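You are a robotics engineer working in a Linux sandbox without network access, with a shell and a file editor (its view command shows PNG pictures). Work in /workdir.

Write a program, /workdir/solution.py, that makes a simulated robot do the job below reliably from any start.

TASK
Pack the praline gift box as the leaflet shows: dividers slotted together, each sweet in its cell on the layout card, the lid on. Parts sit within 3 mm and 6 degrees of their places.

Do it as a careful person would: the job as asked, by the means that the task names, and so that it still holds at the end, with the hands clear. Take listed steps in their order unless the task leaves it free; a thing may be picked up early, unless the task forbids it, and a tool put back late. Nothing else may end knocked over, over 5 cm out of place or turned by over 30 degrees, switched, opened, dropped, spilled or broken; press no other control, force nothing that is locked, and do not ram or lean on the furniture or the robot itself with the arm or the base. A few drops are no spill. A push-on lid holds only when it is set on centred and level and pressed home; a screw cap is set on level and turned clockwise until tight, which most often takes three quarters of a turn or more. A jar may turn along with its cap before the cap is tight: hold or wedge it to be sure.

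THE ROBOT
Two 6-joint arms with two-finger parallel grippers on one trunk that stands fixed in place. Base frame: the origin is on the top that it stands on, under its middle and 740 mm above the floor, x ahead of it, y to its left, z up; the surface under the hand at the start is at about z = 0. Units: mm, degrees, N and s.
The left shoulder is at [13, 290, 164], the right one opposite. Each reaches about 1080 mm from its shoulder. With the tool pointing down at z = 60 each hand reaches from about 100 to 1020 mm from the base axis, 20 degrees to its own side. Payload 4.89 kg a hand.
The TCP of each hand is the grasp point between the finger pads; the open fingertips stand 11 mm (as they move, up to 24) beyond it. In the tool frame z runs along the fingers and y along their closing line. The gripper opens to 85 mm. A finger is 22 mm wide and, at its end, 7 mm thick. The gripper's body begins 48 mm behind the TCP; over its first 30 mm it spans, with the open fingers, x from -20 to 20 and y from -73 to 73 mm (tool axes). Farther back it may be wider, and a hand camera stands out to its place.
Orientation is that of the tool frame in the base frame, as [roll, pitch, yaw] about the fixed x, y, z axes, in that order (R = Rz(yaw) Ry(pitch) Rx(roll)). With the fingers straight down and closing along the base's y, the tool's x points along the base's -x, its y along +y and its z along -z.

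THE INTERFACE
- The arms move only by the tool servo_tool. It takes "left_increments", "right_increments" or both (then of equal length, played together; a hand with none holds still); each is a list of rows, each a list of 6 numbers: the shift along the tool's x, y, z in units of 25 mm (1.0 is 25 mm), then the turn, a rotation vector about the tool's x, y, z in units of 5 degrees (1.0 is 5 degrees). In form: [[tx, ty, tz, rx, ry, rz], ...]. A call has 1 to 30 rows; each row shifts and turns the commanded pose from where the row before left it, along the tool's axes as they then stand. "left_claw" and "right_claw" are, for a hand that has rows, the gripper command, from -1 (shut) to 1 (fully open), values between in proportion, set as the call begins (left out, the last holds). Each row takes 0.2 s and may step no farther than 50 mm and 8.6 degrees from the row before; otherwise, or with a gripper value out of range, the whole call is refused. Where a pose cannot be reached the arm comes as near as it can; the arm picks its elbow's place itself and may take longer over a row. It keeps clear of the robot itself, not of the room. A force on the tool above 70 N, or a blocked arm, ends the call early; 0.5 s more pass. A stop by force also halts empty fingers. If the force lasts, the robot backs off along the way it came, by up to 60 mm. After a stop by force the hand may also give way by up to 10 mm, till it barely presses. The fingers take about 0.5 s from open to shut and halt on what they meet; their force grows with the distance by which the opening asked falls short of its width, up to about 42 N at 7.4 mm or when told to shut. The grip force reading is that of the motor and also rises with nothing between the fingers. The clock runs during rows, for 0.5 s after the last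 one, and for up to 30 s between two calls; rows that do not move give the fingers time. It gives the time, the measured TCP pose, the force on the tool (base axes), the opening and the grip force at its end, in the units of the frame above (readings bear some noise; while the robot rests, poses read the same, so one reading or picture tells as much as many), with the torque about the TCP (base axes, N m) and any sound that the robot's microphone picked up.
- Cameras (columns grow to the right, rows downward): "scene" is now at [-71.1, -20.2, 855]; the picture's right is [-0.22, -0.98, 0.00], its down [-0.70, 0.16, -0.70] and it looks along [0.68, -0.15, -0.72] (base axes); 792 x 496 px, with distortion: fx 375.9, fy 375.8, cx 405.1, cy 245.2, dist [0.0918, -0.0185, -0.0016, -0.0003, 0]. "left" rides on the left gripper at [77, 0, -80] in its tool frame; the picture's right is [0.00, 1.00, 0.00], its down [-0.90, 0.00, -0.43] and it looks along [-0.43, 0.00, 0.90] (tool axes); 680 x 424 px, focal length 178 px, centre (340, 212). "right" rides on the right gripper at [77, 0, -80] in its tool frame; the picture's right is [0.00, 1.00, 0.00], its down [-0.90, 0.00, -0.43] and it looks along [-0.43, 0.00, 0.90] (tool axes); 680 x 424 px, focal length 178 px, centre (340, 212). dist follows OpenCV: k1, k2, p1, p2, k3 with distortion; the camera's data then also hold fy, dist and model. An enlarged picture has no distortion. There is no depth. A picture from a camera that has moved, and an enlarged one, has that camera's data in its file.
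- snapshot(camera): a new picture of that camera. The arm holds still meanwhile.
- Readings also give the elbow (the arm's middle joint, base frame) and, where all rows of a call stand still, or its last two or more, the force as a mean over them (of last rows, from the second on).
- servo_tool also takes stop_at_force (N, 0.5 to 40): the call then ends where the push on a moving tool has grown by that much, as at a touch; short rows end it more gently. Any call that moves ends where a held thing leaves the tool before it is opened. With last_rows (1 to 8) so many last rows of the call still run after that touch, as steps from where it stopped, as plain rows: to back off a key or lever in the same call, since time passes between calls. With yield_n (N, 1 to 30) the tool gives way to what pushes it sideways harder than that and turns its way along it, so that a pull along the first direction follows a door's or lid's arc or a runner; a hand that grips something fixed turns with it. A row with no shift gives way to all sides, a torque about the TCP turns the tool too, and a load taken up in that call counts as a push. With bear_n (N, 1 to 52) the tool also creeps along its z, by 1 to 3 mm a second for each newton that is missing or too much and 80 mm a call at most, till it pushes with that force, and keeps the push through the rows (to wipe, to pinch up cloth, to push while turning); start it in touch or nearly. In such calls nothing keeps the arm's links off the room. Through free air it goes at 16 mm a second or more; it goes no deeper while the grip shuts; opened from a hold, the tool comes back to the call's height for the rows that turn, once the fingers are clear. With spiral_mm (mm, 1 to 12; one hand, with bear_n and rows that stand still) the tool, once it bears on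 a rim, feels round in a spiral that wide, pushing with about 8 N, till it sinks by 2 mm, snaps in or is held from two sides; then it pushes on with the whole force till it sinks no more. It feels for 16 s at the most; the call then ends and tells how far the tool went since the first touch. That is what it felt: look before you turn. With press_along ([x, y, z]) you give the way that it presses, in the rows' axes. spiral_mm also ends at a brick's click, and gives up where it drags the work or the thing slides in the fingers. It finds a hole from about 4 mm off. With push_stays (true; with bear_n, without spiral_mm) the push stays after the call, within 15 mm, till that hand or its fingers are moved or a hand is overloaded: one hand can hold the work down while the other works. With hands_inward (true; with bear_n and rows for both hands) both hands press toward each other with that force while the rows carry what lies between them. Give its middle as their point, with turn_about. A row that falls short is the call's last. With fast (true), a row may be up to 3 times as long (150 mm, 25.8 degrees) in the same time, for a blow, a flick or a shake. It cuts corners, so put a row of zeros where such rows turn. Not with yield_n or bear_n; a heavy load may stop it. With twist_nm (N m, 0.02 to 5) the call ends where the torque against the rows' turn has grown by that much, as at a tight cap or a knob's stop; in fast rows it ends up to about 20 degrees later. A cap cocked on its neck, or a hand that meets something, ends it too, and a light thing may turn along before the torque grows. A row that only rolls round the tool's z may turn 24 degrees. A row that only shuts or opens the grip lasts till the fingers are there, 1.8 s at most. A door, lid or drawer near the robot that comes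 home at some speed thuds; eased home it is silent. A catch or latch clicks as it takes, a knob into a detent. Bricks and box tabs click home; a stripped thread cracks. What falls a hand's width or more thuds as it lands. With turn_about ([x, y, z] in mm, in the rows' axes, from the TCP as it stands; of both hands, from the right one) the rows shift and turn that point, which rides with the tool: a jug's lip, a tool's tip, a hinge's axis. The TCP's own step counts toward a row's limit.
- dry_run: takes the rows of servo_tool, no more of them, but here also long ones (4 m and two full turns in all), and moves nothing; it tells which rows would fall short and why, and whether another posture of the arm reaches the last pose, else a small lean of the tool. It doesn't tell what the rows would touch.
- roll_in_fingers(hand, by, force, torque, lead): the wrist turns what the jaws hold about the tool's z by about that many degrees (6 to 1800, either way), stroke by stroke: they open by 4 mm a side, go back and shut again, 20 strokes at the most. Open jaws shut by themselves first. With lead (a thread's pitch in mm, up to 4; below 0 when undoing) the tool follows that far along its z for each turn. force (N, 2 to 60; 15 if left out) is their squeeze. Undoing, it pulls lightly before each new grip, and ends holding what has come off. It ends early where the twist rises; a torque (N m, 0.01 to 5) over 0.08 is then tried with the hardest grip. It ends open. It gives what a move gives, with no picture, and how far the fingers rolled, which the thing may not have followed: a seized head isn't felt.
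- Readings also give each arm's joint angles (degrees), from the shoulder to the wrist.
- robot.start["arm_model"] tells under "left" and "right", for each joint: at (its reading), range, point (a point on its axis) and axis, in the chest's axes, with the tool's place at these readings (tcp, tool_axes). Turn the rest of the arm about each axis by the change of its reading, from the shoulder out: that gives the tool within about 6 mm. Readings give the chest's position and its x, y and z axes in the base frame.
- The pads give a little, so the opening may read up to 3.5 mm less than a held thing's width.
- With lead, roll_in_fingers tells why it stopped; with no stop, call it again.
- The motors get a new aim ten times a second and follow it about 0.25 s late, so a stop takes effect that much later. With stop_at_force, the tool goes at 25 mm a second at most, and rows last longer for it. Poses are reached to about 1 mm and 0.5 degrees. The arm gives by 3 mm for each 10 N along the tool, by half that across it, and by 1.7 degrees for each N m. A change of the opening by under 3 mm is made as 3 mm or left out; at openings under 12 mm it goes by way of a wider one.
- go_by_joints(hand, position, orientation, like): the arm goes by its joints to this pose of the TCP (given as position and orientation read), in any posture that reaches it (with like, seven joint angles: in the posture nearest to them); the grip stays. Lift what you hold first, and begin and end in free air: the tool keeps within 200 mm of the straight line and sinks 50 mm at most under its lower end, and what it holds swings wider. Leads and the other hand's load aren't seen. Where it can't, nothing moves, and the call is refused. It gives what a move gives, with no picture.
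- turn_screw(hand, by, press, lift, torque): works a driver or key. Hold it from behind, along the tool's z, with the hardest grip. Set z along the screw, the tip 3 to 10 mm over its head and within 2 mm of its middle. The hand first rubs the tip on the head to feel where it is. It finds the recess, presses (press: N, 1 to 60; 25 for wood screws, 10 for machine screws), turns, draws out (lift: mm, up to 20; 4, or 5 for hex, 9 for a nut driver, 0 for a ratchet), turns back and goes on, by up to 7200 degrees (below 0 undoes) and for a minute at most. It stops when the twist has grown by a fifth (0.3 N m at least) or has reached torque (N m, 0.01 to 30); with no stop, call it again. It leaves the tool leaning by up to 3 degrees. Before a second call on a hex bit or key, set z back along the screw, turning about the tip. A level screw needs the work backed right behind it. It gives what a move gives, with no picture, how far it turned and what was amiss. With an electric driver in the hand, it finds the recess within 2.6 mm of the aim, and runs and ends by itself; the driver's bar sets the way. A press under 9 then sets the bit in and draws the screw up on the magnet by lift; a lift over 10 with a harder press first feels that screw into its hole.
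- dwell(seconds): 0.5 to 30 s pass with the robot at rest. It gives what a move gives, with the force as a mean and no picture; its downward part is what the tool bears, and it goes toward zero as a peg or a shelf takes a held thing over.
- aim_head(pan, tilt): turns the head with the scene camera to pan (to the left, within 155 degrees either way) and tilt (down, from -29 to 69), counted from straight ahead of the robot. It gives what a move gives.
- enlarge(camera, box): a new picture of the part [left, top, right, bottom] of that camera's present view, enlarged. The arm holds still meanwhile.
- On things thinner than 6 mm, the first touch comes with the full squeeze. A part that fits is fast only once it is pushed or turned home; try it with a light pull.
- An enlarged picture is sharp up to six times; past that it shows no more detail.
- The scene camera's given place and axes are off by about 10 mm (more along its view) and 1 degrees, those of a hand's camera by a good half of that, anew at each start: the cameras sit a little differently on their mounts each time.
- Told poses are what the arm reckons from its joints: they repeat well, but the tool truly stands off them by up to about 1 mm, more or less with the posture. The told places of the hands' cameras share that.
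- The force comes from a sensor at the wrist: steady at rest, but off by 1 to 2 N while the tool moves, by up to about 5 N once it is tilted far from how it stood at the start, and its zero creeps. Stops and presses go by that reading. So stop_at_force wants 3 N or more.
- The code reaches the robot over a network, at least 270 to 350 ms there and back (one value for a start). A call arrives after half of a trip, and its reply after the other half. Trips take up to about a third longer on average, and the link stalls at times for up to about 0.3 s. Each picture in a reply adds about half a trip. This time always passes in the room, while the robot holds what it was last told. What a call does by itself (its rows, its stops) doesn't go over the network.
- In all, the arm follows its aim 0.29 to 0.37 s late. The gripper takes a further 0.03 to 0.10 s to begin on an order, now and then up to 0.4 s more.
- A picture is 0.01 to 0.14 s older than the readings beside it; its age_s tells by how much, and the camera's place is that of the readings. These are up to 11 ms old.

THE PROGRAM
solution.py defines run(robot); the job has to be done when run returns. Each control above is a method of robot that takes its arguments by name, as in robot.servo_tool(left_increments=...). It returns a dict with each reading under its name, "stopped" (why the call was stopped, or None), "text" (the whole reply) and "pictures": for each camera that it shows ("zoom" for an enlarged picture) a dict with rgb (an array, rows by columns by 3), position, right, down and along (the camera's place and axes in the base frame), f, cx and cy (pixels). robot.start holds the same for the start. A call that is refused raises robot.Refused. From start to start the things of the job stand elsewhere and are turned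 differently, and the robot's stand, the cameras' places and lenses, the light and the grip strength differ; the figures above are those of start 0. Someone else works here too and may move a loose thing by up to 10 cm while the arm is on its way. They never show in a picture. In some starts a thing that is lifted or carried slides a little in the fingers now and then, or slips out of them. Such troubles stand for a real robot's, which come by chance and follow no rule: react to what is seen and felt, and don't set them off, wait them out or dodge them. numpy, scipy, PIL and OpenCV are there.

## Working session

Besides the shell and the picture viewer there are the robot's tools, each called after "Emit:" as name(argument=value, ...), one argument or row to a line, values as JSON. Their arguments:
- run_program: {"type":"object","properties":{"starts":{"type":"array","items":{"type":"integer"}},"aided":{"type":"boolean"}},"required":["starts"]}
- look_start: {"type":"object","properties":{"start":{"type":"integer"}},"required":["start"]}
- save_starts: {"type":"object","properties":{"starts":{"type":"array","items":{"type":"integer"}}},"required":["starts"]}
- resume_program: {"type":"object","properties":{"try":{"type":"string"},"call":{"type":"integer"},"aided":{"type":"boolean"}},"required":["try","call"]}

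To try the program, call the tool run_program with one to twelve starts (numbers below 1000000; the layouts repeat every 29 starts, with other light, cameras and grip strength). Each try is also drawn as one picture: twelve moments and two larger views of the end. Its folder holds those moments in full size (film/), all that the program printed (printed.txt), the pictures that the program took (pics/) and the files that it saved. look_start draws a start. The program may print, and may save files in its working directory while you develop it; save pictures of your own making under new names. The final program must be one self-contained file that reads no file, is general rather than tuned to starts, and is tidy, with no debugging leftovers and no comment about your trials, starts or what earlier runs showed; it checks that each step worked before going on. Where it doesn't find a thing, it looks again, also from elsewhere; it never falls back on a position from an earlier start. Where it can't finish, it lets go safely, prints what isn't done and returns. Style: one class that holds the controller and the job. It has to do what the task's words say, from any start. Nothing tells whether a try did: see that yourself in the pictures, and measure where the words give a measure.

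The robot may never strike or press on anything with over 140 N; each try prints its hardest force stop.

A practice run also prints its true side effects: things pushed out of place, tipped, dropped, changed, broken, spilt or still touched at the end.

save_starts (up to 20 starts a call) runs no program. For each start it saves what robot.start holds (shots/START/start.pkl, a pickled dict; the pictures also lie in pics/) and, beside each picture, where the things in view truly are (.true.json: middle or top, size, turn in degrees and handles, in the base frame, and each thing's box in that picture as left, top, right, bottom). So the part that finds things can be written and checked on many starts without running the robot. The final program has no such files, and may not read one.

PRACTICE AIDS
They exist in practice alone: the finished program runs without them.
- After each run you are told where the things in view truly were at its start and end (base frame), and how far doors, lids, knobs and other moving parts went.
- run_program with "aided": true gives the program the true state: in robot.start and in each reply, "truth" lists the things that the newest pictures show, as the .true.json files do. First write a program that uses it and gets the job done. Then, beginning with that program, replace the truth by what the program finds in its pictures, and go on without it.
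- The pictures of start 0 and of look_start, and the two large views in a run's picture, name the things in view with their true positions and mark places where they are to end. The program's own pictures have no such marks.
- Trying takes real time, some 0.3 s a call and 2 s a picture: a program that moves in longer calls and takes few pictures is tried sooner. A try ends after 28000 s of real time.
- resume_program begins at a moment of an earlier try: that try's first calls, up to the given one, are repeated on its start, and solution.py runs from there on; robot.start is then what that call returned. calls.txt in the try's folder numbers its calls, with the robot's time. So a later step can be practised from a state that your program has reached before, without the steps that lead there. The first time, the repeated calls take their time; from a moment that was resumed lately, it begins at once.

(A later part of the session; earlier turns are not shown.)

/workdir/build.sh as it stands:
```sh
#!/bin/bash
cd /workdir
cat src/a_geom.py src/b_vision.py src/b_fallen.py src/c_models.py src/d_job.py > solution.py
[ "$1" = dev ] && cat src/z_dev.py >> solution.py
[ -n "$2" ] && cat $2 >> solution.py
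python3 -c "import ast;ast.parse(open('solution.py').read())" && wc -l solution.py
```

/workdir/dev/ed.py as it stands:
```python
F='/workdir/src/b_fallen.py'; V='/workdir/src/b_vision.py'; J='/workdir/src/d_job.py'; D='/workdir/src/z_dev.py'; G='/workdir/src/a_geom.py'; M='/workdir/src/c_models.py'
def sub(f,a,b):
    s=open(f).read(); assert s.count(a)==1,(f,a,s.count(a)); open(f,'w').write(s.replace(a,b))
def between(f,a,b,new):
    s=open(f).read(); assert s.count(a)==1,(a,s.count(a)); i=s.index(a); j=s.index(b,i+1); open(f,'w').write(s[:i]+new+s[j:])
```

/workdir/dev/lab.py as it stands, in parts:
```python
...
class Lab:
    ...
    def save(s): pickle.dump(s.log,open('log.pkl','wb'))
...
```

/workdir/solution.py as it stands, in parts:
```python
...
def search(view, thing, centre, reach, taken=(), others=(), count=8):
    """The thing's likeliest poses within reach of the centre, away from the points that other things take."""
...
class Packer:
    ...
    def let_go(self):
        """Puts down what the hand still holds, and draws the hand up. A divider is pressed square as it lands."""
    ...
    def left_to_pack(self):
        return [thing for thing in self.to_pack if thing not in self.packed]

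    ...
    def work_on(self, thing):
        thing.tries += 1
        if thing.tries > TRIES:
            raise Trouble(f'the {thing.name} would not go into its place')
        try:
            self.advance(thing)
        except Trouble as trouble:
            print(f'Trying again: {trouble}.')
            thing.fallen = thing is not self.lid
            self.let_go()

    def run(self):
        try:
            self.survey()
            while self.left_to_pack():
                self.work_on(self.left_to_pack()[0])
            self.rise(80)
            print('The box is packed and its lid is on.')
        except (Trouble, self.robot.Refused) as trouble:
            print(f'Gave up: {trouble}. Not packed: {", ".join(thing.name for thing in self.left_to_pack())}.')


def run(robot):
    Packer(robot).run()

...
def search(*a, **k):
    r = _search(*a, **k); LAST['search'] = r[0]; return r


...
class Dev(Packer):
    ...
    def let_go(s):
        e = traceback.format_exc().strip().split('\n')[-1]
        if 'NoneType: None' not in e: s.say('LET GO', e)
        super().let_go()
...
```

```bash
cd /workdir; cp -r src src_069; ls runs/069_start209 runs/041_start101; ls dev/*.py | tr '\n' ' '; echo; cat dev/z2.py | head -30 | cut -c1-200; python3 dev/sum.py 069 | cut -c1-260 | head -60
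```

```text
runs/041_start101:
calls.txt
film
film.png
pics
printed.txt
solution.py

runs/069_start209:
calls.txt
film
film.png
log.pkl
pics
printed.txt
solution.py
trace.txt
dev/core.py dev/drop.py dev/drop2.py dev/e1.py dev/e10.py dev/e11.py dev/e2.py dev/e3.py dev/e4.py dev/e5.py dev/e6.py dev/e7.py dev/e8.py dev/e9.py dev/e_a.py dev/e_b.py dev/e_c.py dev/e_d.py dev/ed.py dev/edge.py dev/edge3.py dev/edge4.py dev/edge5.py dev/edge6.py dev/edge7.py dev/edge8.py dev/explib.py dev/firsts.py dev/g1.py dev/g2.py dev/g3.py dev/g4.py dev/geo.py dev/kin.py dev/kin2.py dev/kinlib.py dev/lab.py dev/lidreach.py dev/lr2.py dev/lr3.py dev/mkres.py dev/mont.py dev/off.py dev/only_div.py dev/p1.py dev/p2.py dev/p3.py dev/pinch.py dev/plot.py dev/rectv.py dev/res.py dev/res170.py dev/res179.py dev/res2.py dev/s1.py dev/showlog.py dev/sum.py dev/t.py dev/t1.py dev/t2.py dev/t3.py dev/t4.py dev/t5.py dev/t6.py dev/t7.py dev/truth.py dev/u1.py dev/u10.py dev/u11.py dev/u12.py dev/u13.py dev/u14.py dev/u15.py dev/u16.py dev/u17.py dev/u18.py dev/u19.py dev/u2.py dev/u20.py dev/u21.py dev/u3.py dev/u4.py dev/u5.py dev/u6.py dev/u7.py dev/u8.py dev/u9.py dev/vis.py dev/w1.py dev/w2.py dev/w3.py dev/w4.py dev/w5.py dev/w6.py dev/w7.py dev/w8.py dev/x1.py dev/y1.py dev/y10.py dev/y11.py dev/y12.py dev/y13.py dev/y14.py dev/y15.py dev/y16.py dev/y17.py dev/y2.py dev/y3.py dev/y4.py dev/y5.py dev/y6.py dev/y7.py dev/y8.py dev/y9.py dev/z1.py dev/z2.py 
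import re,glob,collections,numpy as np,sys
np.set_printoptions(precision=1,suppress=True,linewidth=200)
D=collections.defaultdict(list)
for f in sorted(glob.glob('/workdir/runs/'+sys.argv[1]+'_*/trace.txt')):
    for l in open(f):
        m=re.search(r'IN PLACE (.*?) (True|False) \[(.*?)\]',l)
        if m:
            e=np.array(m[3].split(),float); D[m[1]].append((*e,m[2]=='True'))
            if m[2]=='False' and 'short' not in m[1]: print(f.split('/')[-2],l.strip())
for k in D:
    a=np.array(D[k]); t=a[a[:,4]>0]
    print(f'{k:18s}',len(a),'xy max %.1f'%np.hypot(t[:,0],t[:,1]).max(),'z',np.percentile(t[:,2],[0,5,50,95,100]),'yaw',np.percentile(t[:,3],[0,5,50,95,100]))
069_start200   short: jam@146(26.6>19.8) ok[0.4 -0.6 0.4 0.1] 
  marzi: 11.6N STOP@286#108(left) found [225. -79. 14.] slant 0 (true 0 off 1.9)@304#116 10.5N ok[-0.1 0.8 0.9 0.1] 
  lid: ok[-0.4 0.2 0. -0.] ok[-0.2 -0.1 0.2 0.] NOT#125[0.1 1.3 0.1 0.1] ok[0.1 -0.1 0.2 -0.] NOT#127[-0.2 -1.9 -0. -0.] ok[0.4 -0.7 0.5 0.] ok[-0.3 0.2 -0.4 -0.] ok[-0.4 0.6 0.4 -1.] ok[0.2 -0.5 1. -0.] ok[-0.1 -0.9 0. -0.] ok[0.2 -0. -1.6 -0.] ok[-0.2 -0.1 2
/workdir/runs/069_start201 no trace
069_start202   longD: jam@111(25.9>11.1) jam@118(25.8>10.4) ok[-0.4 0.1 -0.3 0.1] 
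  lid: slide [-52. -30.] swing 0@324#121 drag [-52. -30.]@326#122 ok[-0.3 -0.3 0.1 -0.1] ok[-0.4 0.8 0.4 -0.1] ok[0.9 0.9 -1.8 -0.4] ok[0.2 -0.5 -0.1 -0.] ok[-1. -0.9 -0.2 -0.] ok[1. 0. 0.4 0.1] ok[0.3 -0.2 0.8 -0.] ok[-0.4 -0.3 0. -0.] ok[-1.5 -0.7 -0.8 -0.] 
069_start203   lid: ok[0.1 -0.2 -0.2 -0.1] ok[-0.2 1.2 -0.1 0.] NOT#118[0.7 2.2 -1.1 -0.4] ok[0.7 0.3 -0.1 -0.4] NOT#120[0.4 -1.7 -0.2 -0.5] ok[0.4 -0.1 0.2 -0.4] ok[0.5 0.1 0.3 0.] ok[0. -0.2 0.2 -0.6] ok[0. 1.3 0.6 0.] ok[0. -0.1 -0.2 0.] ok[0.2 0.4 -1.4 0.]
069_start204   short: jam@129(25.6>15.9) jam@130(9.7>0.5) jam@140(26.2>15.5) jam@141(10.7>0.4) jam@145(25.5>15.6) ok[-0. 0.1 -0.1 -0.1] 
  short: jam@165(26.1>16.1) jam@166(10.0>0.1) ok[0.2 -0.4 0.6 -0.2] 
  foile: 6.5N STOP@277#106(left) found [161. 97. 14.] slant 0 (true 0 off 2.1)@291#112 6.4N ok[0.1 0.4 -0.8 -0.] 
  lid: ok[0.2 -0.3 -0.2 0.] ok[0.1 0.8 0. -0.] NOT#133[0. 1.5 0.2 -0.] ok[-0. -0.1 0. -0.2] ok[-0.1 -1.5 -0.1 -0.2] ok[0.4 -0. -0.3 0.] ok[0. -0.3 0.4 -0.9] ok[0.1 0.2 0.1 0.] ok[-0.3 -0.3 -0.1 0.] ok[-0.4 0.3 -1.5 0.] ok[-0. -0.3 1.1 -1.3] ok[0.2 -1. 0.1 0.2]
069_start205   lid: NOT#124[0.4 -0.5 0.3 -0.] ok[0.5 0. 0. -0.] ok[-0.2 0.7 0.4 -0.1] ok[0.1 1.1 0.3 -0.3] ok[0. -1.4 0.4 -0.3] ok[-0.1 -0.5 -0. 0.] ok[0.8 0.2 1.1 0.2] ok[-0.7 2.1 1.4 0.] ok[0.3 -0.4 0.2 0.] ok[-0. 0.4 -1.6 0.] ok[-0.6 -0.5 2.1 -2.] ok[0.1 -0
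069_start206   short: jam@128(25.7>16.8) ok[-0. -0.6 0.3 0.] 
  short: jam@155(26.4>16.1) jam@156(10.3>0.1) ok[0.4 -0.5 0. 0.2] 
  lid: ok[-0.4 -0.1 0.2 0.1] ok[-0.4 -0. 0.3 0.1] NOT#119[-0. 0.9 0.3 0.1] ok[-0. -0.5 -0.2 0.] NOT#121[0. -1.7 -0.2 0.2] ok[0.5 -0.5 0. 0.2] ok[-1.5 0.3 -0.2 0.] ok[0.7 0.1 0.6 -0.7] ok[0.9 -0.5 0.3 0.] ok[-0.3 -0.2 0.2 0.] ok[-0.1 -0.1 -1.4 0.] ok[0.1 -0.7 1
069_start207   short: jam@140(26.2>16.2) jam@141(10.0>0.1) jam@147(25.7>15.5) jam@148(10.2>0.2) jam@154(25.2>14.6) jam@155(10.6>0.3) LETGO@156#74(the shortD did not go all the way down) rest [-105. -14. 16.] slant 0 lean -0@156#74 jam@158(16.8>11.1) found [-10
  marzi: 11.0N STOP@364#138(left) found [135. -85. 13.] slant 0 (true 1 off 0.6)@383#146 8.9N ok[-0.7 1. 0.4 -0.1] 
069_start208   short: jam@117(25.3>14.9) jam@118(10.4>5.1) NOT#59[-1. -0.2 8.2 -0.1] LETGO@126#60(the shortD has moved) found [-21. 14. 22.] slant 10 (true 10 off 1.7)@145#68 NOT#68[-1.3 -0.2 8. -0.1] jam@159(25.8>16.1) ok[0.5 0.6 0.5 0.3] 
  short: jam@184(25.9>16.7) ok[0.3 -0.6 0.3 0.2] 
  marzi: 7.3N STOP@335#122(left) found [223. -104. 14.] slant 0 (true 0 off 1.5)@353#130 7.6N ok[-0.5 -0.4 0.6 0.3] 
069_start209   short: jam@121(26.0>16.3) ok[0.4 -0.2 0.7 0.2] 
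  short: STOP@139#63(left) NOT FOUND [-176. -25. 13.] slant 0 (true 0 off 45.2)@209#93 ok[0.5 -0.1 0.3 -0.2] 
  marzi: 6.4N STOP@368#143(left) found [217. -47. 14.] slant 0 (true 0 off 1.3)@386#151 5.6N ok[0.8 -0.3 0.5 -0.4] 
```

```bash
cd /workdir; cat > dev/e1.py <<'EOF'
from ed import *
sub(J,"""        except Trouble as trouble:
            print(f'Trying again""","""        except (Trouble, self.robot.Refused) as trouble:
            print(f'Trying again""")
sub(J,"""for thing in self.left_to_pack())}.')
""","""for thing in self.left_to_pack())}.')
        finally:
            if self.held:
                self.let_go()
""")
EOF
cd dev && python3 e1.py; cd ..; ./build.sh; awk 'length>120{print FILENAME": "FNR}' solution.py; python3 -m pyflakes solution.py 2>&1 | head; python3 - <<'EOF'
import ast,re
s=open('/workdir/solution.py').read(); t=ast.parse(s)
names=[n.name for n in ast.walk(t) if isinstance(n,(ast.FunctionDef,ast.ClassDef))]
for n in t.body:
    if isinstance(n,ast.Assign):
        names+=[x.id for tg in n.targets for x in ast.walk(tg) if isinstance(x,ast.Name)]
    if isinstance(n,(ast.Import,ast.ImportFrom)): names+=[(a.asname or a.name) for a in n.names]
print('unused',[n for n in names if len(re.findall(r'\b'+n+r'\b',s))<2])
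print('classes',[n.name for n in t.body if isinstance(n,ast.ClassDef)])
print([l for l in s.split('\n') if re.search(r'truth|open\(|pickle|trial|\brun \d|start \d|debug|TODO',l)])
print([l.strip()[:80] for l in s.split('\n') if 'print(' in l])
EOF
head -32 solution.py
cat > dev/chk.py <<'EOF'
"""usage: paste 'truly, at the end' lines on stdin; prints worst offsets from the places (box frame)."""
import sys,re,numpy as np
P={'dark praline':(-42,39,None),'white praline':(0,39,90),'raspberry praline':(42,39,None),'pistachio praline':(-42,-3,None),'foiled praline':(0,-3,None),'blueberry praline':(42,-3,45),'marzipan bar':(0,-43.6,180),'ribboned lid':(0,0,180)}
for line in sys.stdin:
    T=[(n.strip(),np.array([x,y,z],float),float(a)) for n,x,y,z,a in re.findall(r'([a-z ]+) middle \[(\S+), (\S+), (\S+)\], turned (\S+) deg',line)]
    if not T: continue
    _,b,a=[t for t in T if t[0]=='gift box'][0]; c,s=np.cos(np.radians(a)),np.sin(np.radians(a)); out=[]
    for n,p,y in T:
        u=np.array([[c,s],[-s,c]])@(p-b)[:2]
        if n in P: o=[P[n]]
        elif n=='long divider': o=[(0,18,180),(0,-24,180)]
        elif n=='short divider': o=[(-21,13.5,360),(21,13.5,360)]; y-=90
        else: continue
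        q=min(o,key=lambda q:np.hypot(*(u-q[:2]))); out.append((np.hypot(*(u-q[:2])),abs((y-a+q[2]/2)%q[2]-q[2]/2) if q[2] else 0,n,p[2]))
    w,r=max(out),max(out,key=lambda o:o[1])
    print(line[:4],len(out),'parts; worst %.1f mm (%s), %.0f deg (%s)'%(w[0],w[2],r[1],r[2]),'z',sorted({o[3] for o in out}))
EOF
grep -c truly runs/069_start209/printed.txt; tail -2 runs/069_start209/calls.txt | cut -c1-200
```

```text
1904 solution.py
python3.13: No module named pyflakes
unused ['__init__']
classes ['Thing', 'Trouble', 'Packer']
['        trials = (poses[:, None] @ about(patches.middle, turn(steps[:, 3:]), steps[:, :3])).reshape(-1, 4, 4)', '        buried = sunk(patches.points[:count], trials, height) - (0.5 if thing.soft else 7)', '        scores = (gain(views, patches, trials, count) - buried.clip(0, 1).mean(1)).reshape(len(poses), -1)', '        poses = trials.reshape(len(poses), -1, 4, 4)[np.arange(len(poses)), scores.argmax(1)]']
["print(f'Trying again: {trouble}.')", "print('The box is packed and its lid is on.')", 'print(f\'Gave up: {trouble}. Not packed: {", ".join(thing.name for thing in self.']
"""Packs the praline gift box: dividers, sweets and lid, by one arm and its hand camera.

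Lengths are in mm, angles in degrees, forces in N. A pose is a 4 x 4 matrix in the base frame;
a thing's own frame lies in the middle of its foot, with x along its length.
"""
from itertools import product
from types import SimpleNamespace as Bag

import cv2
import numpy as np
from numpy.linalg import inv, norm
from scipy.ndimage import uniform_filter1d
from scipy.optimize import linear_sum_assignment
from scipy.spatial import ConvexHull, KDTree
from scipy.spatial.transform import Rotation

# ---------------------------------------------------------------- geometry

UP = np.array([0., 0., 1.])
X, Y, Z, ROLL, PITCH, YAW = np.eye(6)


def turn(vector):
    return Rotation.from_rotvec(vector, degrees=True).as_matrix()


def frame(position=(0, 0, 0), rotation=np.eye(3)):
    pose = np.eye(4)
    pose[:3, :3], pose[:3, 3] = rotation, position
    return pose


0
434 955.4 s enlarge
435 958.3 s servo_tool
```

```bash
cd /workdir; sed -i 's/\btrials\b/variants/g' src/b_fallen.py; ./build.sh; awk 'length>120{print FNR}' solution.py; cp solution.py final_v3.py; md5sum solution.py
```

```text
1904 solution.py
4fd568a65ddaaabe8c89dc066dc1681a  solution.py
```

Emit:
run_program(
  starts=[210,211,212,213,214,215,216,217,218,219,220,221],
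)

```text
start 210: the program ran to its end; ended at 655 s after 345 calls; force stops 0; side effects: none; picture: runs/070_start210/film.png
truly, at the start (base frame, mm): gift box middle [752.0, -207.0, 11.0], turned 90.0 degrees; long divider middle [728.0, -415.0, 15.0], turned 90.0 degrees; short divider middle [816.0, -415.0, 15.0], turned 90.0 degrees; long divider middle [684.0, -415.0, 15.0], turned 90.0 degrees; short divider middle [772.0, -415.0, 15.0], turned 90.0 degrees; dark praline middle [701.0, 28.0, 16.0], turned 80.0 degrees; white praline middle [754.0, -17.0, 15.0], turned 93.0 degrees; raspberry praline middle [690.0, 92.0, 16.0], turned 87.0 degrees; pistachio praline middle [741.0, 89.0, 15.0], turned 98.0 degrees; foiled praline middle [683.0, -36.0, 16.0], turned 95.0 degrees; blueberry praline middle [750.0, 40.0, 15.0], turned 70.0 degrees; marzipan bar middle [802.0, 17.0, 15.0], turned 86.0 degrees; ribboned lid middle [690.0, -640.0, 26.0], turned 58.0 degrees; layout card middle [480.0, -439.0, 89.0], turned 94.0 degrees; praline leaflet middle [510.0, -65.0, 133.0], turned 81.0 degrees
truly, at the end (base frame, mm): gift box middle [752.0, -206.0, 11.0], turned 90.0 degrees; long divider middle [734.0, -206.0, 16.0], turned 90.0 degrees; short divider middle [739.0, -227.0, 16.0], turned -180.0 degrees; long divider middle [776.0, -206.0, 16.0], turned 90.0 degrees; short divider middle [738.0, -186.0, 16.0], turned -180.0 degrees; dark praline middle [713.0, -248.0, 19.0], turned 75.0 degrees; white praline middle [714.0, -207.0, 18.0], turned 91.0 degrees; raspberry praline middle [714.0, -164.0, 19.0], turned 88.0 degrees; pistachio praline middle [755.0, -248.0, 18.0], turned 97.0 degrees; foiled praline middle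 [755.0, -206.0, 19.0], turned 93.0 degrees; blueberry praline middle [755.0, -164.0, 18.0], turned 93.0 degrees; marzipan bar middle [797.0, -206.0, 18.0], turned 90.0 degrees; ribboned lid middle [752.0, -207.0, 32.0], turned 90.0 degrees; praline leaflet middle [510.0, -65.0, 133.0], turned 81.0 degrees
The box is packed and its lid is on.

start 211: the program ran to its end; ended at 710 s after 368 calls; force stops 0; side effects: none; picture: runs/070_start211/film.png
truly, at the start (base frame, mm): gift box middle [759.0, -203.0, 11.0], turned 86.0 degrees; long divider middle [728.0, -415.0, 15.0], turned 90.0 degrees; short divider middle [816.0, -415.0, 15.0], turned 90.0 degrees; long divider middle [684.0, -415.0, 15.0], turned 90.0 degrees; short divider middle [772.0, -415.0, 15.0], turned 90.0 degrees; dark praline middle [687.0, 25.0, 16.0], turned 83.0 degrees; white praline middle [729.0, -17.0, 15.0], turned 92.0 degrees; raspberry praline middle [702.0, 95.0, 16.0], turned 79.0 degrees; pistachio praline middle [750.0, 87.0, 15.0], turned 90.0 degrees; foiled praline middle [687.0, -40.0, 16.0], turned 93.0 degrees; blueberry praline middle [745.0, 38.0, 15.0], turned 102.0 degrees; marzipan bar middle [793.0, 36.0, 15.0], turned 92.0 degrees; ribboned lid middle [836.0, -619.0, 26.0], turned 96.0 degrees; praline leaflet middle [504.0, -55.0, 133.0], turned 97.0 degrees; layout card middle [488.0, -534.0, 89.0], turned 70.0 degrees
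truly, at the end (base frame, mm): gift box middle [759.0, -203.0, 11.0], turned 86.0 degrees; long divider middle [777.0, -204.0, 16.0], turned 86.0 degrees; short divider middle [774.0, -183.0, 16.0], turned -3.0 degrees; long divider middle [735.0, -201.0, 16.0], turned 86.0 degrees; short divider middle [771.0, -224.0, 16.0], turned -3.0 degrees; dark praline middle [800.0, -164.0, 19.0], turned 83.0 degrees; white praline middle [798.0, -205.0, 18.0], turned 86.0 degrees; raspberry praline middle [795.0, -247.0, 19.0], turned 75.0 degrees; pistachio praline middle [759.0, -161.0, 18.0], turned 92.0 degrees; foiled praline middle [755.0, -202.0, 19.0], turned 93.0 degrees; blueberry praline middle [753.0, -244.0, 18.0], turned 83.0 degrees; marzipan bar middle [716.0, -200.0, 18.0], turned 86.0 degrees; ribboned lid middle [759.0, -203.0, 32.0], turned 86.0 degrees; praline leaflet middle [504.0, -55.0, 133.0], turned 97.0 degrees; layout card middle [488.0, -534.0, 89.0], turned 70.0 degrees
Trying again: stopped in row 7 (right hand): the held thing left the tool; the commanded pose is now the measured one.
The box is packed and its lid is on.

start 212: the program ran to its end; ended at 952 s after 487 calls; force stops 0; side effects: none; picture: runs/070_start212/film.png
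truly, at the start (base frame, mm): gift box middle [743.0, 387.0, 11.0], turned 142.0 degrees; long divider middle [879.0, 221.0, 15.0], turned 135.0 degrees; short divider middle [941.0, 283.0, 15.0], turned 135.0 degrees; long divider middle [848.0, 190.0, 15.0], turned 135.0 degrees; short divider middle [910.0, 252.0, 15.0], turned 135.0 degrees; dark praline middle [533.0, 512.0, 16.0], turned 132.0 degrees; white praline middle [611.0, 514.0, 15.0], turned 137.0 degrees; raspberry praline middle [497.0, 559.0, 16.0], turned 132.0 degrees; pistachio praline middle [530.0, 599.0, 15.0], turned 138.0 degrees; foiled praline middle [572.0, 473.0, 16.0], turned 143.0 degrees; blueberry praline middle [561.0, 557.0, 15.0], turned 134.0 degrees; marzipan bar middle [616.0, 585.0, 15.0], turned 135.0 degrees; ribboned lid middle [1086.0, 149.0, 26.0], turned 118.0 degrees; praline leaflet middle [460.0, 351.0, 133.0], turned 137.0 degrees; layout card middle [795.0, -9.0, 89.0], turned 155.0 degrees
truly, at the end (base frame, mm): gift box middle [743.0, 387.0, 11.0], turned 142.0 degrees; long divider middle [732.0, 373.0, 16.0], turned 142.0 degrees; short divider middle [751.0, 363.0, 16.0], turned -127.0 degrees; long divider middle [758.0, 406.0, 16.0], turned 142.0 degrees; short divider middle [718.0, 389.0, 16.0], turned -127.0 degrees; dark praline middle [753.0, 330.0, 19.0], turned 134.0 degrees; white praline middle [720.0, 356.0, 18.0], turned 143.0 degrees; raspberry praline middle [687.0, 381.0, 19.0], turned 130.0 degrees; pistachio praline middle [779.0, 364.0, 18.0], turned 136.0 degrees; foiled praline middle [744.0, 389.0, 19.0], turned 146.0 degrees; blueberry praline middle [711.0, 414.0, 18.0], turned 145.0 degrees; marzipan bar middle [769.0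, 421.0, 18.0], turned 142.0 degrees; ribboned lid middle [744.0, 387.0, 32.0], turned 143.0 degrees; praline leaflet middle [460.0, 351.0, 133.0], turned 137.0 degrees; layout card middle [795.0, -9.0, 89.0], turned 155.0 degrees; stamp body middle [530.0, -601.0, 37.0], turned -45.0 degrees
Trying again: the fingers met something over the dark praline.
Trying again: the fingers met something over the dark praline.
Trying again: the fingers met something over the dark praline.
The box is packed and its lid is on.

start 213: the program ran to its end; ended at 713 s after 358 calls; force stops 0; side effects: none; picture: runs/070_start213/film.png
truly, at the start (base frame, mm): gift box middle [363.0, 112.0, 11.0], turned -91.0 degrees; long divider middle [372.0, 315.0, 15.0], turned -90.0 degrees; short divider middle [284.0, 315.0, 15.0], turned -90.0 degrees; long divider middle [416.0, 315.0, 15.0], turned -90.0 degrees; short divider middle [328.0, 315.0, 15.0], turned -90.0 degrees; dark praline middle [412.0, -141.0, 16.0], turned -86.0 degrees; white praline middle [353.0, -87.0, 15.0], turned -101.0 degrees; raspberry praline middle [404.0, -194.0, 16.0], turned -83.0 degrees; pistachio praline middle [358.0, -177.0, 15.0], turned -95.0 degrees; foiled praline middle [410.0, -64.0, 16.0], turned -74.0 degrees; blueberry praline middle [347.0, -132.0, 15.0], turned -93.0 degrees; marzipan bar middle [288.0, -120.0, 15.0], turned -96.0 degrees; ribboned lid middle [266.0, 503.0, 26.0], turned -83.0 degrees; praline leaflet middle [619.0, -68.0, 133.0], turned -89.0 degrees; layout card middle [574.0, 310.0, 89.0], turned -73.0 degrees
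truly, at the end (base frame, mm): gift box middle [363.0, 113.0, 11.0], turned -91.0 degrees; long divider middle [339.0, 113.0, 16.0], turned -91.0 degrees; short divider middle [376.0, 92.0, 16.0], turned -1.0 degrees; long divider middle [380.0, 113.0, 16.0], turned -91.0 degrees; short divider middle [377.0, 134.0, 16.0], turned -1.0 degrees; dark praline middle [402.0, 154.0, 19.0], turned -87.0 degrees; white praline middle [401.0, 113.0, 18.0], turned -91.0 degrees; raspberry praline middle [401.0, 71.0, 19.0], turned -86.0 degrees; pistachio praline middle [361.0, 155.0, 18.0], turned -95.0 degrees; foiled praline middle [359.0, 114.0, 19.0], turned -75.0 degrees; blueberry praline middle [359.0, 70.0, 18.0], turned -93.0 degrees; marzipan bar middle [319.0, 114.0, 18.0], turned -91.0 degrees; ribboned lid middle [363.0, 114.0, 32.0], turned -91.0 degrees; layout card middle [574.0, 310.0, 89.0], turned -73.0 degrees; praline leaflet middle [619.0, -68.0, 133.0], turned -89.0 degrees
The box is packed and its lid is on.

start 214: the program ran to its end; ended at 670 s after 352 calls; force stops 0; side effects: none; picture: runs/070_start214/film.png
truly, at the start (base frame, mm): gift box middle [756.0, -188.0, 11.0], turned 92.0 degrees; long divider middle [728.0, -415.0, 15.0], turned 90.0 degrees; short divider middle [816.0, -415.0, 15.0], turned 90.0 degrees; long divider middle [684.0, -415.0, 15.0], turned 90.0 degrees; short divider middle [772.0, -415.0, 15.0], turned 90.0 degrees; dark praline middle [688.0, 22.0, 16.0], turned 71.0 degrees; white praline middle [753.0, -14.0, 15.0], turned 80.0 degrees; raspberry praline middle [682.0, 95.0, 16.0], turned 99.0 degrees; pistachio praline middle [741.0, 85.0, 15.0], turned 96.0 degrees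; foiled praline middle [691.0, -24.0, 16.0], turned 89.0 degrees; blueberry praline middle [749.0, 36.0, 15.0], turned 76.0 degrees; marzipan bar middle [802.0, 34.0, 15.0], turned 96.0 degrees; ribboned lid middle [734.0, -640.0, 26.0], turned 94.0 degrees; layout card middle [549.0, -571.0, 89.0], turned 85.0 degrees; praline leaflet middle [507.0, -68.0, 133.0], turned 87.0 degrees
truly, at the end (base frame, mm): gift box middle [756.0, -188.0, 11.0], turned 92.0 degrees; long divider middle [738.0, -189.0, 16.0], turned 92.0 degrees; short divider middle [744.0, -209.0, 16.0], turned -178.0 degrees; long divider middle [781.0, -187.0, 16.0], turned 92.0 degrees; short divider middle [742.0, -168.0, 16.0], turned -178.0 degrees; dark praline middle [719.0, -232.0, 19.0], turned 69.0 degrees; white praline middle [718.0, -190.0, 18.0], turned 92.0 degrees; raspberry praline middle [715.0, -148.0, 19.0], turned 98.0 degrees; pistachio praline middle [761.0, -230.0, 18.0], turned 96.0 degrees; foiled praline middle [759.0, -188.0, 19.0], turned 92.0 degrees; blueberry praline middle [758.0, -146.0, 18.0], turned 90.0 degrees; marzipan bar middle [800.0, -187.0, 18.0], turned 92.0 degrees; ribboned lid middle [756.0, -189.0, 32.0], turned 92.0 degrees; praline leaflet middle [507.0, -68.0, 133.0], turned 87.0 degrees; layout card middle [549.0, -571.0, 89.0], turned 85.0 degrees
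The box is packed and its lid is on.

start 215: the program ran to its end; ended at 816 s after 445 calls; force stops 0; side effects: none; picture: runs/070_start215/film.png
truly, at the start (base frame, mm): gift box middle [747.0, -217.0, 11.0], turned 86.0 degrees; long divider middle [728.0, -415.0, 15.0], turned 90.0 degrees; short divider middle [816.0, -415.0, 15.0], turned 90.0 degrees; long divider middle [684.0, -415.0, 15.0], turned 90.0 degrees; short divider middle [772.0, -415.0, 15.0], turned 90.0 degrees; dark praline middle [699.0, 41.0, 16.0], turned 101.0 degrees; white praline middle [728.0, -14.0, 15.0], turned 94.0 degrees; raspberry praline middle [702.0, 88.0, 16.0], turned 90.0 degrees; pistachio praline middle [756.0, 74.0, 15.0], turned 82.0 degrees; foiled praline middle [681.0, -17.0, 16.0], turned 86.0 degrees; blueberry praline middle [750.0, 30.0, 15.0], turned 90.0 degrees; marzipan bar middle [815.0, 17.0, 15.0], turned 92.0 degrees; ribboned lid middle [778.0, -571.0, 26.0], turned 90.0 degrees; praline leaflet middle [508.0, -57.0, 133.0], turned 94.0 degrees; layout card middle [575.0, -564.0, 89.0], turned 86.0 degrees
truly, at the end (base frame, mm): gift box middle [746.0, -216.0, 11.0], turned 86.0 degrees; long divider middle [729.0, -215.0, 16.0], turned 86.0 degrees; short divider middle [731.0, -237.0, 16.0], turned 176.0 degrees; long divider middle [770.0, -218.0, 16.0], turned 86.0 degrees; short divider middle [735.0, -195.0, 16.0], turned 176.0 degrees; dark praline middle [705.0, -256.0, 19.0], turned 100.0 degrees; white praline middle [708.0, -214.0, 18.0], turned 86.0 degrees; raspberry praline middle [709.0, -171.0, 19.0], turned 93.0 degrees; pistachio praline middle [747.0, -258.0, 18.0], turned 84.0 degrees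; foiled praline middle [750.0, -217.0, 19.0], turned 87.0 degrees; blueberry praline middle [752.0, -174.0, 18.0], turned 83.0 degrees; marzipan bar middle [790.0, -219.0, 18.0], turned 86.0 degrees; ribboned lid middle [747.0, -216.0, 32.0], turned 86.0 degrees; praline leaflet middle [508.0, -57.0, 133.0], turned 94.0 degrees; layout card middle [575.0, -564.0, 89.0], turned 86.0 degrees
Trying again: stopped in row 3 (right hand): the held thing left the tool; the commanded pose is now the measured one.
Trying again: stopped in row 9 (right hand): the held thing left the tool; the commanded pose is now the measured one.
Trying again: stopped in row 3 (right hand): the held thing left the tool; the commanded pose is now the measured one.
The box is packed and its lid is on.

start 216: the program ran to its end; ended at 715 s after 356 calls; force stops 0; side effects: none; picture: runs/070_start216/film.png
truly, at the start (base frame, mm): gift box middle [761.0, -198.0, 11.0], turned 95.0 degrees; long divider middle [728.0, -415.0, 15.0], turned 90.0 degrees; short divider middle [816.0, -415.0, 15.0], turned 90.0 degrees; long divider middle [684.0, -415.0, 15.0], turned 90.0 degrees; short divider middle [772.0, -415.0, 15.0], turned 90.0 degrees; dark praline middle [693.0, 45.0, 16.0], turned 90.0 degrees; white praline middle [731.0, -17.0, 15.0], turned 96.0 degrees; raspberry praline middle [685.0, 87.0, 16.0], turned 90.0 degrees; pistachio praline middle [732.0, 94.0, 15.0], turned 78.0 degrees; foiled praline middle [685.0, -27.0, 16.0], turned 90.0 degrees; blueberry praline middle [739.0, 46.0, 15.0], turned 89.0 degrees; marzipan bar middle [807.0, 37.0, 15.0], turned 89.0 degrees; ribboned lid middle [758.0, -611.0, 26.0], turned 102.0 degrees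; layout card middle [475.0, -508.0, 89.0], turned 105.0 degrees; praline leaflet middle [488.0, -64.0, 133.0], turned 89.0 degrees
truly, at the end (base frame, mm): gift box middle [760.0, -198.0, 11.0], turned 95.0 degrees; long divider middle [742.0, -199.0, 16.0], turned 95.0 degrees; short divider middle [749.0, -220.0, 16.0], turned -175.0 degrees; long divider middle [784.0, -195.0, 16.0], turned 95.0 degrees; short divider middle [745.0, -178.0, 16.0], turned -175.0 degrees; dark praline middle [726.0, -242.0, 19.0], turned 87.0 degrees; white praline middle [722.0, -202.0, 18.0], turned 95.0 degrees; raspberry praline middle [718.0, -159.0, 19.0], turned 92.0 degrees; pistachio praline middle [768.0, -239.0, 18.0], turned 85.0 degrees; foiled praline middle [764.0, -197.0, 19.0], turned 93.0 degrees; blueberry praline middle [759.0, -156.0, 18.0], turned 92.0 degrees; marzipan bar middle [803.0, -193.0, 18.0], turned 95.0 degrees; ribboned lid middle [760.0, -198.0, 32.0], turned 95.0 degrees; praline leaflet middle [488.0, -64.0, 133.0], turned 89.0 degrees; layout card middle [475.0, -508.0, 89.0], turned 105.0 degrees
The box is packed and its lid is on.

start 217: the program ran to its end; ended at 788 s after 381 calls; force stops 0; side effects: none; picture: runs/070_start217/film.png
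truly, at the start (base frame, mm): gift box middle [735.0, 406.0, 11.0], turned 129.0 degrees; long divider middle [879.0, 221.0, 15.0], turned 135.0 degrees; short divider middle [941.0, 283.0, 15.0], turned 135.0 degrees; long divider middle [848.0, 190.0, 15.0], turned 135.0 degrees; short divider middle [910.0, 252.0, 15.0], turned 135.0 degrees; dark praline middle [537.0, 513.0, 16.0], turned 141.0 degrees; white praline middle [596.0, 507.0, 15.0], turned 131.0 degrees; raspberry praline middle [486.0, 560.0, 16.0], turned 135.0 degrees; pistachio praline middle [540.0, 593.0, 15.0], turned 132.0 degrees; foiled praline middle [574.0, 465.0, 16.0], turned 135.0 degrees; blueberry praline middle [571.0, 548.0, 15.0], turned 136.0 degrees; marzipan bar middle [628.0, 588.0, 15.0], turned 131.0 degrees; ribboned lid middle [1028.0, 50.0, 26.0], turned 125.0 degrees; praline leaflet middle [473.0, 344.0, 133.0], turned 132.0 degrees; layout card middle [824.0, 2.0, 89.0], turned 145.0 degrees
truly, at the end (base frame, mm): gift box middle [735.0, 405.0, 11.0], turned 129.0 degrees; long divider middle [754.0, 420.0, 16.0], turned 129.0 degrees; short divider middle [738.0, 381.0, 16.0], turned -141.0 degrees; long divider middle [721.0, 394.0, 16.0], turned 129.0 degrees; short divider middle [711.0, 413.0, 16.0], turned -141.0 degrees; dark praline middle [732.0, 348.0, 19.0], turned 143.0 degrees; white praline middle [705.0, 380.0, 18.0], turned 128.0 degrees; raspberry praline middle [678.0, 413.0, 19.0], turned 134.0 degrees; pistachio praline middle [764.0, 374.0, 18.0], turned 130.0 degrees; foiled praline middle [737.0, 407.0, 19.0], turned 134.0 degrees; blueberry praline middle [711.0, 439.0, 18.0], turned 133.0 degrees; marzipan bar middle [770.0, 433.0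, 18.0], turned 129.0 degrees; ribboned lid middle [735.0, 406.0, 32.0], turned 129.0 degrees; praline leaflet middle [473.0, 344.0, 133.0], turned 132.0 degrees; layout card middle [824.0, 1.0, 89.0], turned 145.0 degrees; stamp body middle [530.0, -601.0, 37.0], turned -45.0 degrees
Trying again: stopped in row 4 (left hand): the held thing left the tool; the commanded pose is now the measured one.
The box is packed and its lid is on.

start 218: the program ran to its end; ended at 756 s after 370 calls; force stops 0; side effects: none; picture: runs/070_start218/film.png
truly, at the start (base frame, mm): gift box middle [746.0, -214.0, 11.0], turned 95.0 degrees; long divider middle [728.0, -415.0, 15.0], turned 90.0 degrees; short divider middle [816.0, -415.0, 15.0], turned 90.0 degrees; long divider middle [684.0, -415.0, 15.0], turned 90.0 degrees; short divider middle [772.0, -415.0, 15.0], turned 90.0 degrees; dark praline middle [685.0, 25.0, 16.0], turned 91.0 degrees; white praline middle [750.0, -27.0, 15.0], turned 90.0 degrees; raspberry praline middle [691.0, 97.0, 16.0], turned 100.0 degrees; pistachio praline middle [744.0, 92.0, 15.0], turned 97.0 degrees; foiled praline middle [698.0, -35.0, 16.0], turned 102.0 degrees; blueberry praline middle [745.0, 25.0, 15.0], turned 75.0 degrees; marzipan bar middle [811.0, 31.0, 15.0], turned 93.0 degrees; ribboned lid middle [817.0, -589.0, 26.0], turned 114.0 degrees; praline leaflet middle [514.0, -77.0, 133.0], turned 84.0 degrees; layout card middle [511.0, -495.0, 89.0], turned 107.0 degrees
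truly, at the end (base frame, mm): gift box middle [746.0, -214.0, 11.0], turned 95.0 degrees; long divider middle [728.0, -215.0, 16.0], turned 95.0 degrees; short divider middle [734.0, -236.0, 16.0], turned -175.0 degrees; long divider middle [770.0, -211.0, 16.0], turned 95.0 degrees; short divider middle [731.0, -194.0, 16.0], turned -175.0 degrees; dark praline middle [712.0, -259.0, 19.0], turned 93.0 degrees; white praline middle [708.0, -217.0, 18.0], turned 96.0 degrees; raspberry praline middle [704.0, -175.0, 19.0], turned 99.0 degrees; pistachio praline middle [753.0, -255.0, 18.0], turned 106.0 degrees; foiled praline middle [748.0, -213.0, 19.0], turned 103.0 degrees; blueberry praline middle [745.0, -172.0, 18.0], turned 93.0 degrees; marzipan bar middle [790.0, -210.0, 18.0], turned 95.0 degrees; ribboned lid middle [746.0, -213.0, 32.0], turned 95.0 degrees; praline leaflet middle [514.0, -77.0, 133.0], turned 84.0 degrees; layout card middle [511.0, -495.0, 89.0], turned 107.0 degrees
The box is packed and its lid is on.

start 219: the program ran to its end; ended at 804 s after 393 calls; force stops 0; side effects: none; picture: runs/070_start219/film.png
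truly, at the start (base frame, mm): gift box middle [753.0, 374.0, 11.0], turned 131.0 degrees; long divider middle [879.0, 221.0, 15.0], turned 135.0 degrees; short divider middle [941.0, 283.0, 15.0], turned 135.0 degrees; long divider middle [848.0, 190.0, 15.0], turned 135.0 degrees; short divider middle [910.0, 252.0, 15.0], turned 135.0 degrees; dark praline middle [538.0, 502.0, 16.0], turned 138.0 degrees; white praline middle [613.0, 523.0, 15.0], turned 126.0 degrees; raspberry praline middle [522.0, 547.0, 16.0], turned 139.0 degrees; pistachio praline middle [539.0, 594.0, 15.0], turned 132.0 degrees; foiled praline middle [581.0, 459.0, 16.0], turned 121.0 degrees; blueberry praline middle [590.0, 565.0, 15.0], turned 134.0 degrees; marzipan bar middle [634.0, 585.0, 15.0], turned 141.0 degrees; ribboned lid middle [1072.0, 183.0, 26.0], turned 118.0 degrees; praline leaflet middle [459.0, 324.0, 133.0], turned 129.0 degrees; layout card middle [785.0, 43.0, 89.0], turned 128.0 degrees
truly, at the end (base frame, mm): gift box middle [754.0, 373.0, 11.0], turned 132.0 degrees; long divider middle [740.0, 361.0, 16.0], turned 132.0 degrees; short divider middle [758.0, 348.0, 16.0], turned -138.0 degrees; long divider middle [772.0, 389.0, 16.0], turned 132.0 degrees; short divider middle [729.0, 380.0, 16.0], turned -138.0 degrees; dark praline middle [752.0, 316.0, 19.0], turned 141.0 degrees; white praline middle [726.0, 348.0, 18.0], turned 131.0 degrees; raspberry praline middle [697.0, 379.0, 19.0], turned 139.0 degrees; pistachio praline middle [784.0, 344.0, 18.0], turned 130.0 degrees; foiled praline middle [756.0, 375.0, 19.0], turned 122.0 degrees; blueberry praline middle [728.0, 407.0, 18.0], turned 128.0 degrees; marzipan bar middle [786.0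, 401.0, 18.0], turned 132.0 degrees; ribboned lid middle [754.0, 373.0, 32.0], turned 132.0 degrees; layout card middle [785.0, 43.0, 89.0], turned 128.0 degrees; praline leaflet middle [459.0, 324.0, 133.0], turned 129.0 degrees; stamp body middle [530.0, -601.0, 37.0], turned -45.0 degrees
Trying again: stopped in row 6 (left hand): the held thing left the tool; the commanded pose is now the measured one.
The box is packed and its lid is on.

start 220: the program ran to its end; ended at 675 s after 350 calls; force stops 0; side effects: none; picture: runs/070_start220/film.png
truly, at the start (base frame, mm): gift box middle [738.0, 392.0, 11.0], turned 133.0 degrees; long divider middle [879.0, 221.0, 15.0], turned 135.0 degrees; short divider middle [941.0, 283.0, 15.0], turned 135.0 degrees; long divider middle [848.0, 190.0, 15.0], turned 135.0 degrees; short divider middle [910.0, 252.0, 15.0], turned 135.0 degrees; dark praline middle [534.0, 520.0, 16.0], turned 133.0 degrees; white praline middle [617.0, 518.0, 15.0], turned 143.0 degrees; raspberry praline middle [504.0, 561.0, 16.0], turned 130.0 degrees; pistachio praline middle [549.0, 595.0, 15.0], turned 132.0 degrees; foiled praline middle [584.0, 469.0, 16.0], turned 132.0 degrees; blueberry praline middle [572.0, 547.0, 15.0], turned 131.0 degrees; marzipan bar middle [622.0, 591.0, 15.0], turned 135.0 degrees; ribboned lid middle [1024.0, 70.0, 26.0], turned 171.0 degrees; layout card middle [759.0, -13.0, 89.0], turned 128.0 degrees; praline leaflet middle [442.0, 358.0, 133.0], turned 134.0 degrees
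truly, at the end (base frame, mm): gift box middle [739.0, 392.0, 11.0], turned 133.0 degrees; long divider middle [726.0, 380.0, 16.0], turned 134.0 degrees; short divider middle [743.0, 368.0, 16.0], turned -136.0 degrees; long divider middle [756.0, 409.0, 16.0], turned 134.0 degrees; short divider middle [714.0, 398.0, 16.0], turned -136.0 degrees; dark praline middle [740.0, 336.0, 19.0], turned 129.0 degrees; white praline middle [711.0, 365.0, 18.0], turned 133.0 degrees; raspberry praline middle [682.0, 396.0, 19.0], turned 129.0 degrees; pistachio praline middle [769.0, 363.0, 18.0], turned 130.0 degrees; foiled praline middle [740.0, 394.0, 19.0], turned 129.0 degrees; blueberry praline middle [712.0, 425.0, 18.0], turned 136.0 degrees; marzipan bar middle [770.0, 423.0, 18.0], turned 134.0 degrees; ribboned lid middle [739.0, 392.0, 32.0], turned 133.0 degrees; praline leaflet middle [442.0, 358.0, 133.0], turned 134.0 degrees; layout card middle [759.0, -13.0, 89.0], turned 128.0 degrees; stamp body middle [530.0, -601.0, 37.0], turned -45.0 degrees
The box is packed and its lid is on.

start 221: the program ran to its end; ended at 1701 s after 761 calls; force stops 1, the hardest at 70 N; side effects: none; picture: runs/070_start221/film.png
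truly, at the start (base frame, mm): gift box middle [744.0, 400.0, 11.0], turned 141.0 degrees; long divider middle [879.0, 221.0, 15.0], turned 135.0 degrees; short divider middle [941.0, 283.0, 15.0], turned 135.0 degrees; long divider middle [848.0, 190.0, 15.0], turned 135.0 degrees; short divider middle [910.0, 252.0, 15.0], turned 135.0 degrees; dark praline middle [523.0, 515.0, 16.0], turned 133.0 degrees; white praline middle [610.0, 504.0, 15.0], turned 127.0 degrees; raspberry praline middle [497.0, 549.0, 16.0], turned 132.0 degrees; pistachio praline middle [522.0, 588.0, 15.0], turned 143.0 degrees; foiled praline middle [582.0, 465.0, 16.0], turned 152.0 degrees; blueberry praline middle [581.0, 556.0, 15.0], turned 130.0 degrees; marzipan bar middle [613.0, 597.0, 15.0], turned 132.0 degrees; ribboned lid middle [1048.0, 141.0, 26.0], turned 133.0 degrees; praline leaflet middle [441.0, 367.0, 133.0], turned 135.0 degrees; layout card middle [853.0, 30.0, 89.0], turned 149.0 degrees
truly, at the end (base frame, mm): gift box middle [744.0, 400.0, 11.0], turned 141.0 degrees; long divider middle [732.0, 386.0, 16.0], turned 141.0 degrees; short divider middle [752.0, 376.0, 16.0], turned -129.0 degrees; long divider middle [759.0, 418.0, 16.0], turned 141.0 degrees; short divider middle [719.0, 402.0, 16.0], turned -129.0 degrees; dark praline middle [752.0, 343.0, 19.0], turned 133.0 degrees; white praline middle [719.0, 369.0, 18.0], turned 141.0 degrees; raspberry praline middle [687.0, 396.0, 19.0], turned 130.0 degrees; pistachio praline middle [778.0, 375.0, 18.0], turned 145.0 degrees; foiled praline middle [746.0, 402.0, 19.0], turned 149.0 degrees; blueberry praline middle [713.0, 428.0, 18.0], turned 144.0 degrees; marzipan bar middle [770.0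, 434.0, 18.0], turned 141.0 degrees; ribboned lid middle [743.0, 400.0, 32.0], turned 141.0 degrees; layout card middle [853.0, 30.0, 89.0], turned 149.0 degrees; praline leaflet middle [441.0, 367.0, 133.0], turned 135.0 degrees; stamp body middle [530.0, -601.0, 37.0], turned -45.0 degrees
Trying again: stopped in row 9 (left hand): the held thing left the tool; the commanded pose is now the measured one.
Trying again: stopped in row 3 (left hand): the held thing left the tool; the commanded pose is now the measured one.
Trying again: stopped in row 7 (left hand): the held thing left the tool; the commanded pose is now the measured one.
Trying again: the fingers missed the short divider.
Trying again: the fingers missed the short divider.
Trying again: the fingers missed the short divider.
Trying again: the fingers missed the short divider.
Trying again: the fingers missed the short divider.
The box is packed and its lid is on.
```

```bash
cd /workdir
cat > dev/ends070.txt <<'EOF'
210 752 -206 90 | 734 -206 90 | 739 -227 -180 | 776 -206 90 | 738 -186 -180 | 713 -248 | 714 -207 91 | 714 -164 | 755 -248 | 755 -206 | 755 -164 93 | 797 -206 90 | 752 -207 90
211 759 -203 86 | 777 -204 86 | 774 -183 -3 | 735 -201 86 | 771 -224 -3 | 800 -164 | 798 -205 86 | 795 -247 | 759 -161 | 755 -202 | 753 -244 83 | 716 -200 86 | 759 -203 86
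212 743 387 142 | 732 373 142 | 751 363 -127 | 758 406 142 | 718 389 -127 | 753 330 | 720 356 143 | 687 381 | 779 364 | 744 389 | 711 414 145 | 769 421 142 | 744 387 143
213 363 113 -91 | 339 113 -91 | 376 92 -1 | 380 113 -91 | 377 134 -1 | 402 154 | 401 113 -91 | 401 71 | 361 155 | 359 114 | 359 70 -93 | 319 114 -91 | 363 114 -91
214 756 -188 92 | 738 -189 92 | 744 -209 -178 | 781 -187 92 | 742 -168 -178 | 719 -232 | 718 -190 92 | 715 -148 | 761 -230 | 759 -188 | 758 -146 90 | 800 -187 92 | 756 -189 92
215 746 -216 86 | 729 -215 86 | 731 -237 176 | 770 -218 86 | 735 -195 176 | 705 -256 | 708 -214 86 | 709 -171 | 747 -258 | 750 -217 | 752 -174 83 | 790 -219 86 | 747 -216 86
216 760 -198 95 | 742 -199 95 | 749 -220 -175 | 784 -195 95 | 745 -178 -175 | 726 -242 | 722 -202 95 | 718 -159 | 768 -239 | 764 -197 | 759 -156 92 | 803 -193 95 | 760 -198 95
217 735 405 129 | 754 420 129 | 738 381 -141 | 721 394 129 | 711 413 -141 | 732 348 | 705 380 128 | 678 413 | 764 374 | 737 407 | 711 439 133 | 770 433 129 | 735 406 129
218 746 -214 95 | 728 -215 95 | 734 -236 -175 | 770 -211 95 | 731 -194 -175 | 712 -259 | 708 -217 96 | 704 -175 | 753 -255 | 748 -213 | 745 -172 93 | 790 -210 95 | 746 -213 95
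219 754 373 132 | 740 361 132 | 758 348 -138 | 772 389 132 | 729 380 -138 | 752 316 | 726 348 131 | 697 379 | 784 344 | 756 375 | 728 407 128 | 786 401 132 | 754 373 132
220 739 392 133 | 726 380 134 | 743 368 -136 | 756 409 134 | 714 398 -136 | 740 336 | 711 365 133 | 682 396 | 769 363 | 740 394 | 712 425 136 | 770 423 134 | 739 392 133
221 744 400 141 | 732 386 141 | 752 376 -129 | 759 418 141 | 719 402 -129 | 752 343 | 719 369 141 | 687 396 | 778 375 | 746 402 | 713 428 144 | 770 434 141 | 743 400 141
EOF
cat > dev/chk.py <<'EOF'
"""rows: start box(x y yaw) | long | short | long | short | dark | white | rasp | pist | foiled | blue | bar | lid"""
import sys,numpy as np
L=[(0,18,0,180),(0,-24,0,180)]; S=[(-21,13.5,90,360),(21,13.5,90,360)]
P=list(zip('long short long short dark white rasp pist foiled blue bar lid'.split(),[L,S,L,S,[(-42,39)],[(0,39,0,90)],[(42,39)],[(-42,-3)],[(0,-3)],[(42,-3,0,45)],[(0,-43.6,0,180)],[(0,0,0,180)]]))
for line in open(sys.argv[1]):
    c=[np.array(p.split(),float) for p in line.split('|')]; n,bx,by,a=c[0]; co,si=np.cos(np.radians(a)),np.sin(np.radians(a)); out=[]
    for (name,o),p in zip(P,c[1:]):
        u=np.array([[co,si],[-si,co]])@(p[:2]-[bx,by]); q=min(o,key=lambda q:np.hypot(*(u-q[:2])))
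        out.append((np.hypot(*(u-q[:2])),abs((p[2]-a-q[2]+q[3]/2)%q[3]-q[3]/2) if len(p)>2 else 0,name))
    w,r=max(out),max(out,key=lambda o:o[1]); print(int(n),'worst %.1f mm (%s), %.0f deg (%s)'%(w[0],w[2],r[1],r[2]))
EOF
python3 dev/chk.py dev/ends070.txt; python3 - <<'EOF'
from PIL import Image
import glob
fs=sorted(glob.glob('/workdir/runs/070_start211/pics/*zoom*.png')); print(len(fs))
pick=[fs[i] for i in (2,3,8,10,-14,-7)]
im=Image.new('RGB',(680*3,424*2))
for k,f in enumerate(pick): im.paste(Image.open(f).convert('RGB'),(680*(k%3),424*(k//3)))
im.resize((1632,678)).save('/workdir/dev/a.png')
EOF
```

```text
210 worst 1.4 mm (white), 3 deg (blue)
211 worst 114.2 mm (rasp), 179 deg (short)
212 worst 1.6 mm (rasp), 3 deg (blue)
213 worst 1.4 mm (foiled), 2 deg (blue)
214 worst 1.2 mm (white), 2 deg (blue)
215 worst 1.3 mm (short), 3 deg (blue)
216 worst 1.7 mm (dark), 3 deg (blue)
217 worst 1.2 mm (bar), 4 deg (blue)
218 worst 1.2 mm (foiled), 2 deg (blue)
219 worst 1.5 mm (white), 4 deg (blue)
220 worst 1.6 mm (dark), 3 deg (blue)
221 worst 1.4 mm (bar), 3 deg (blue)
132
```

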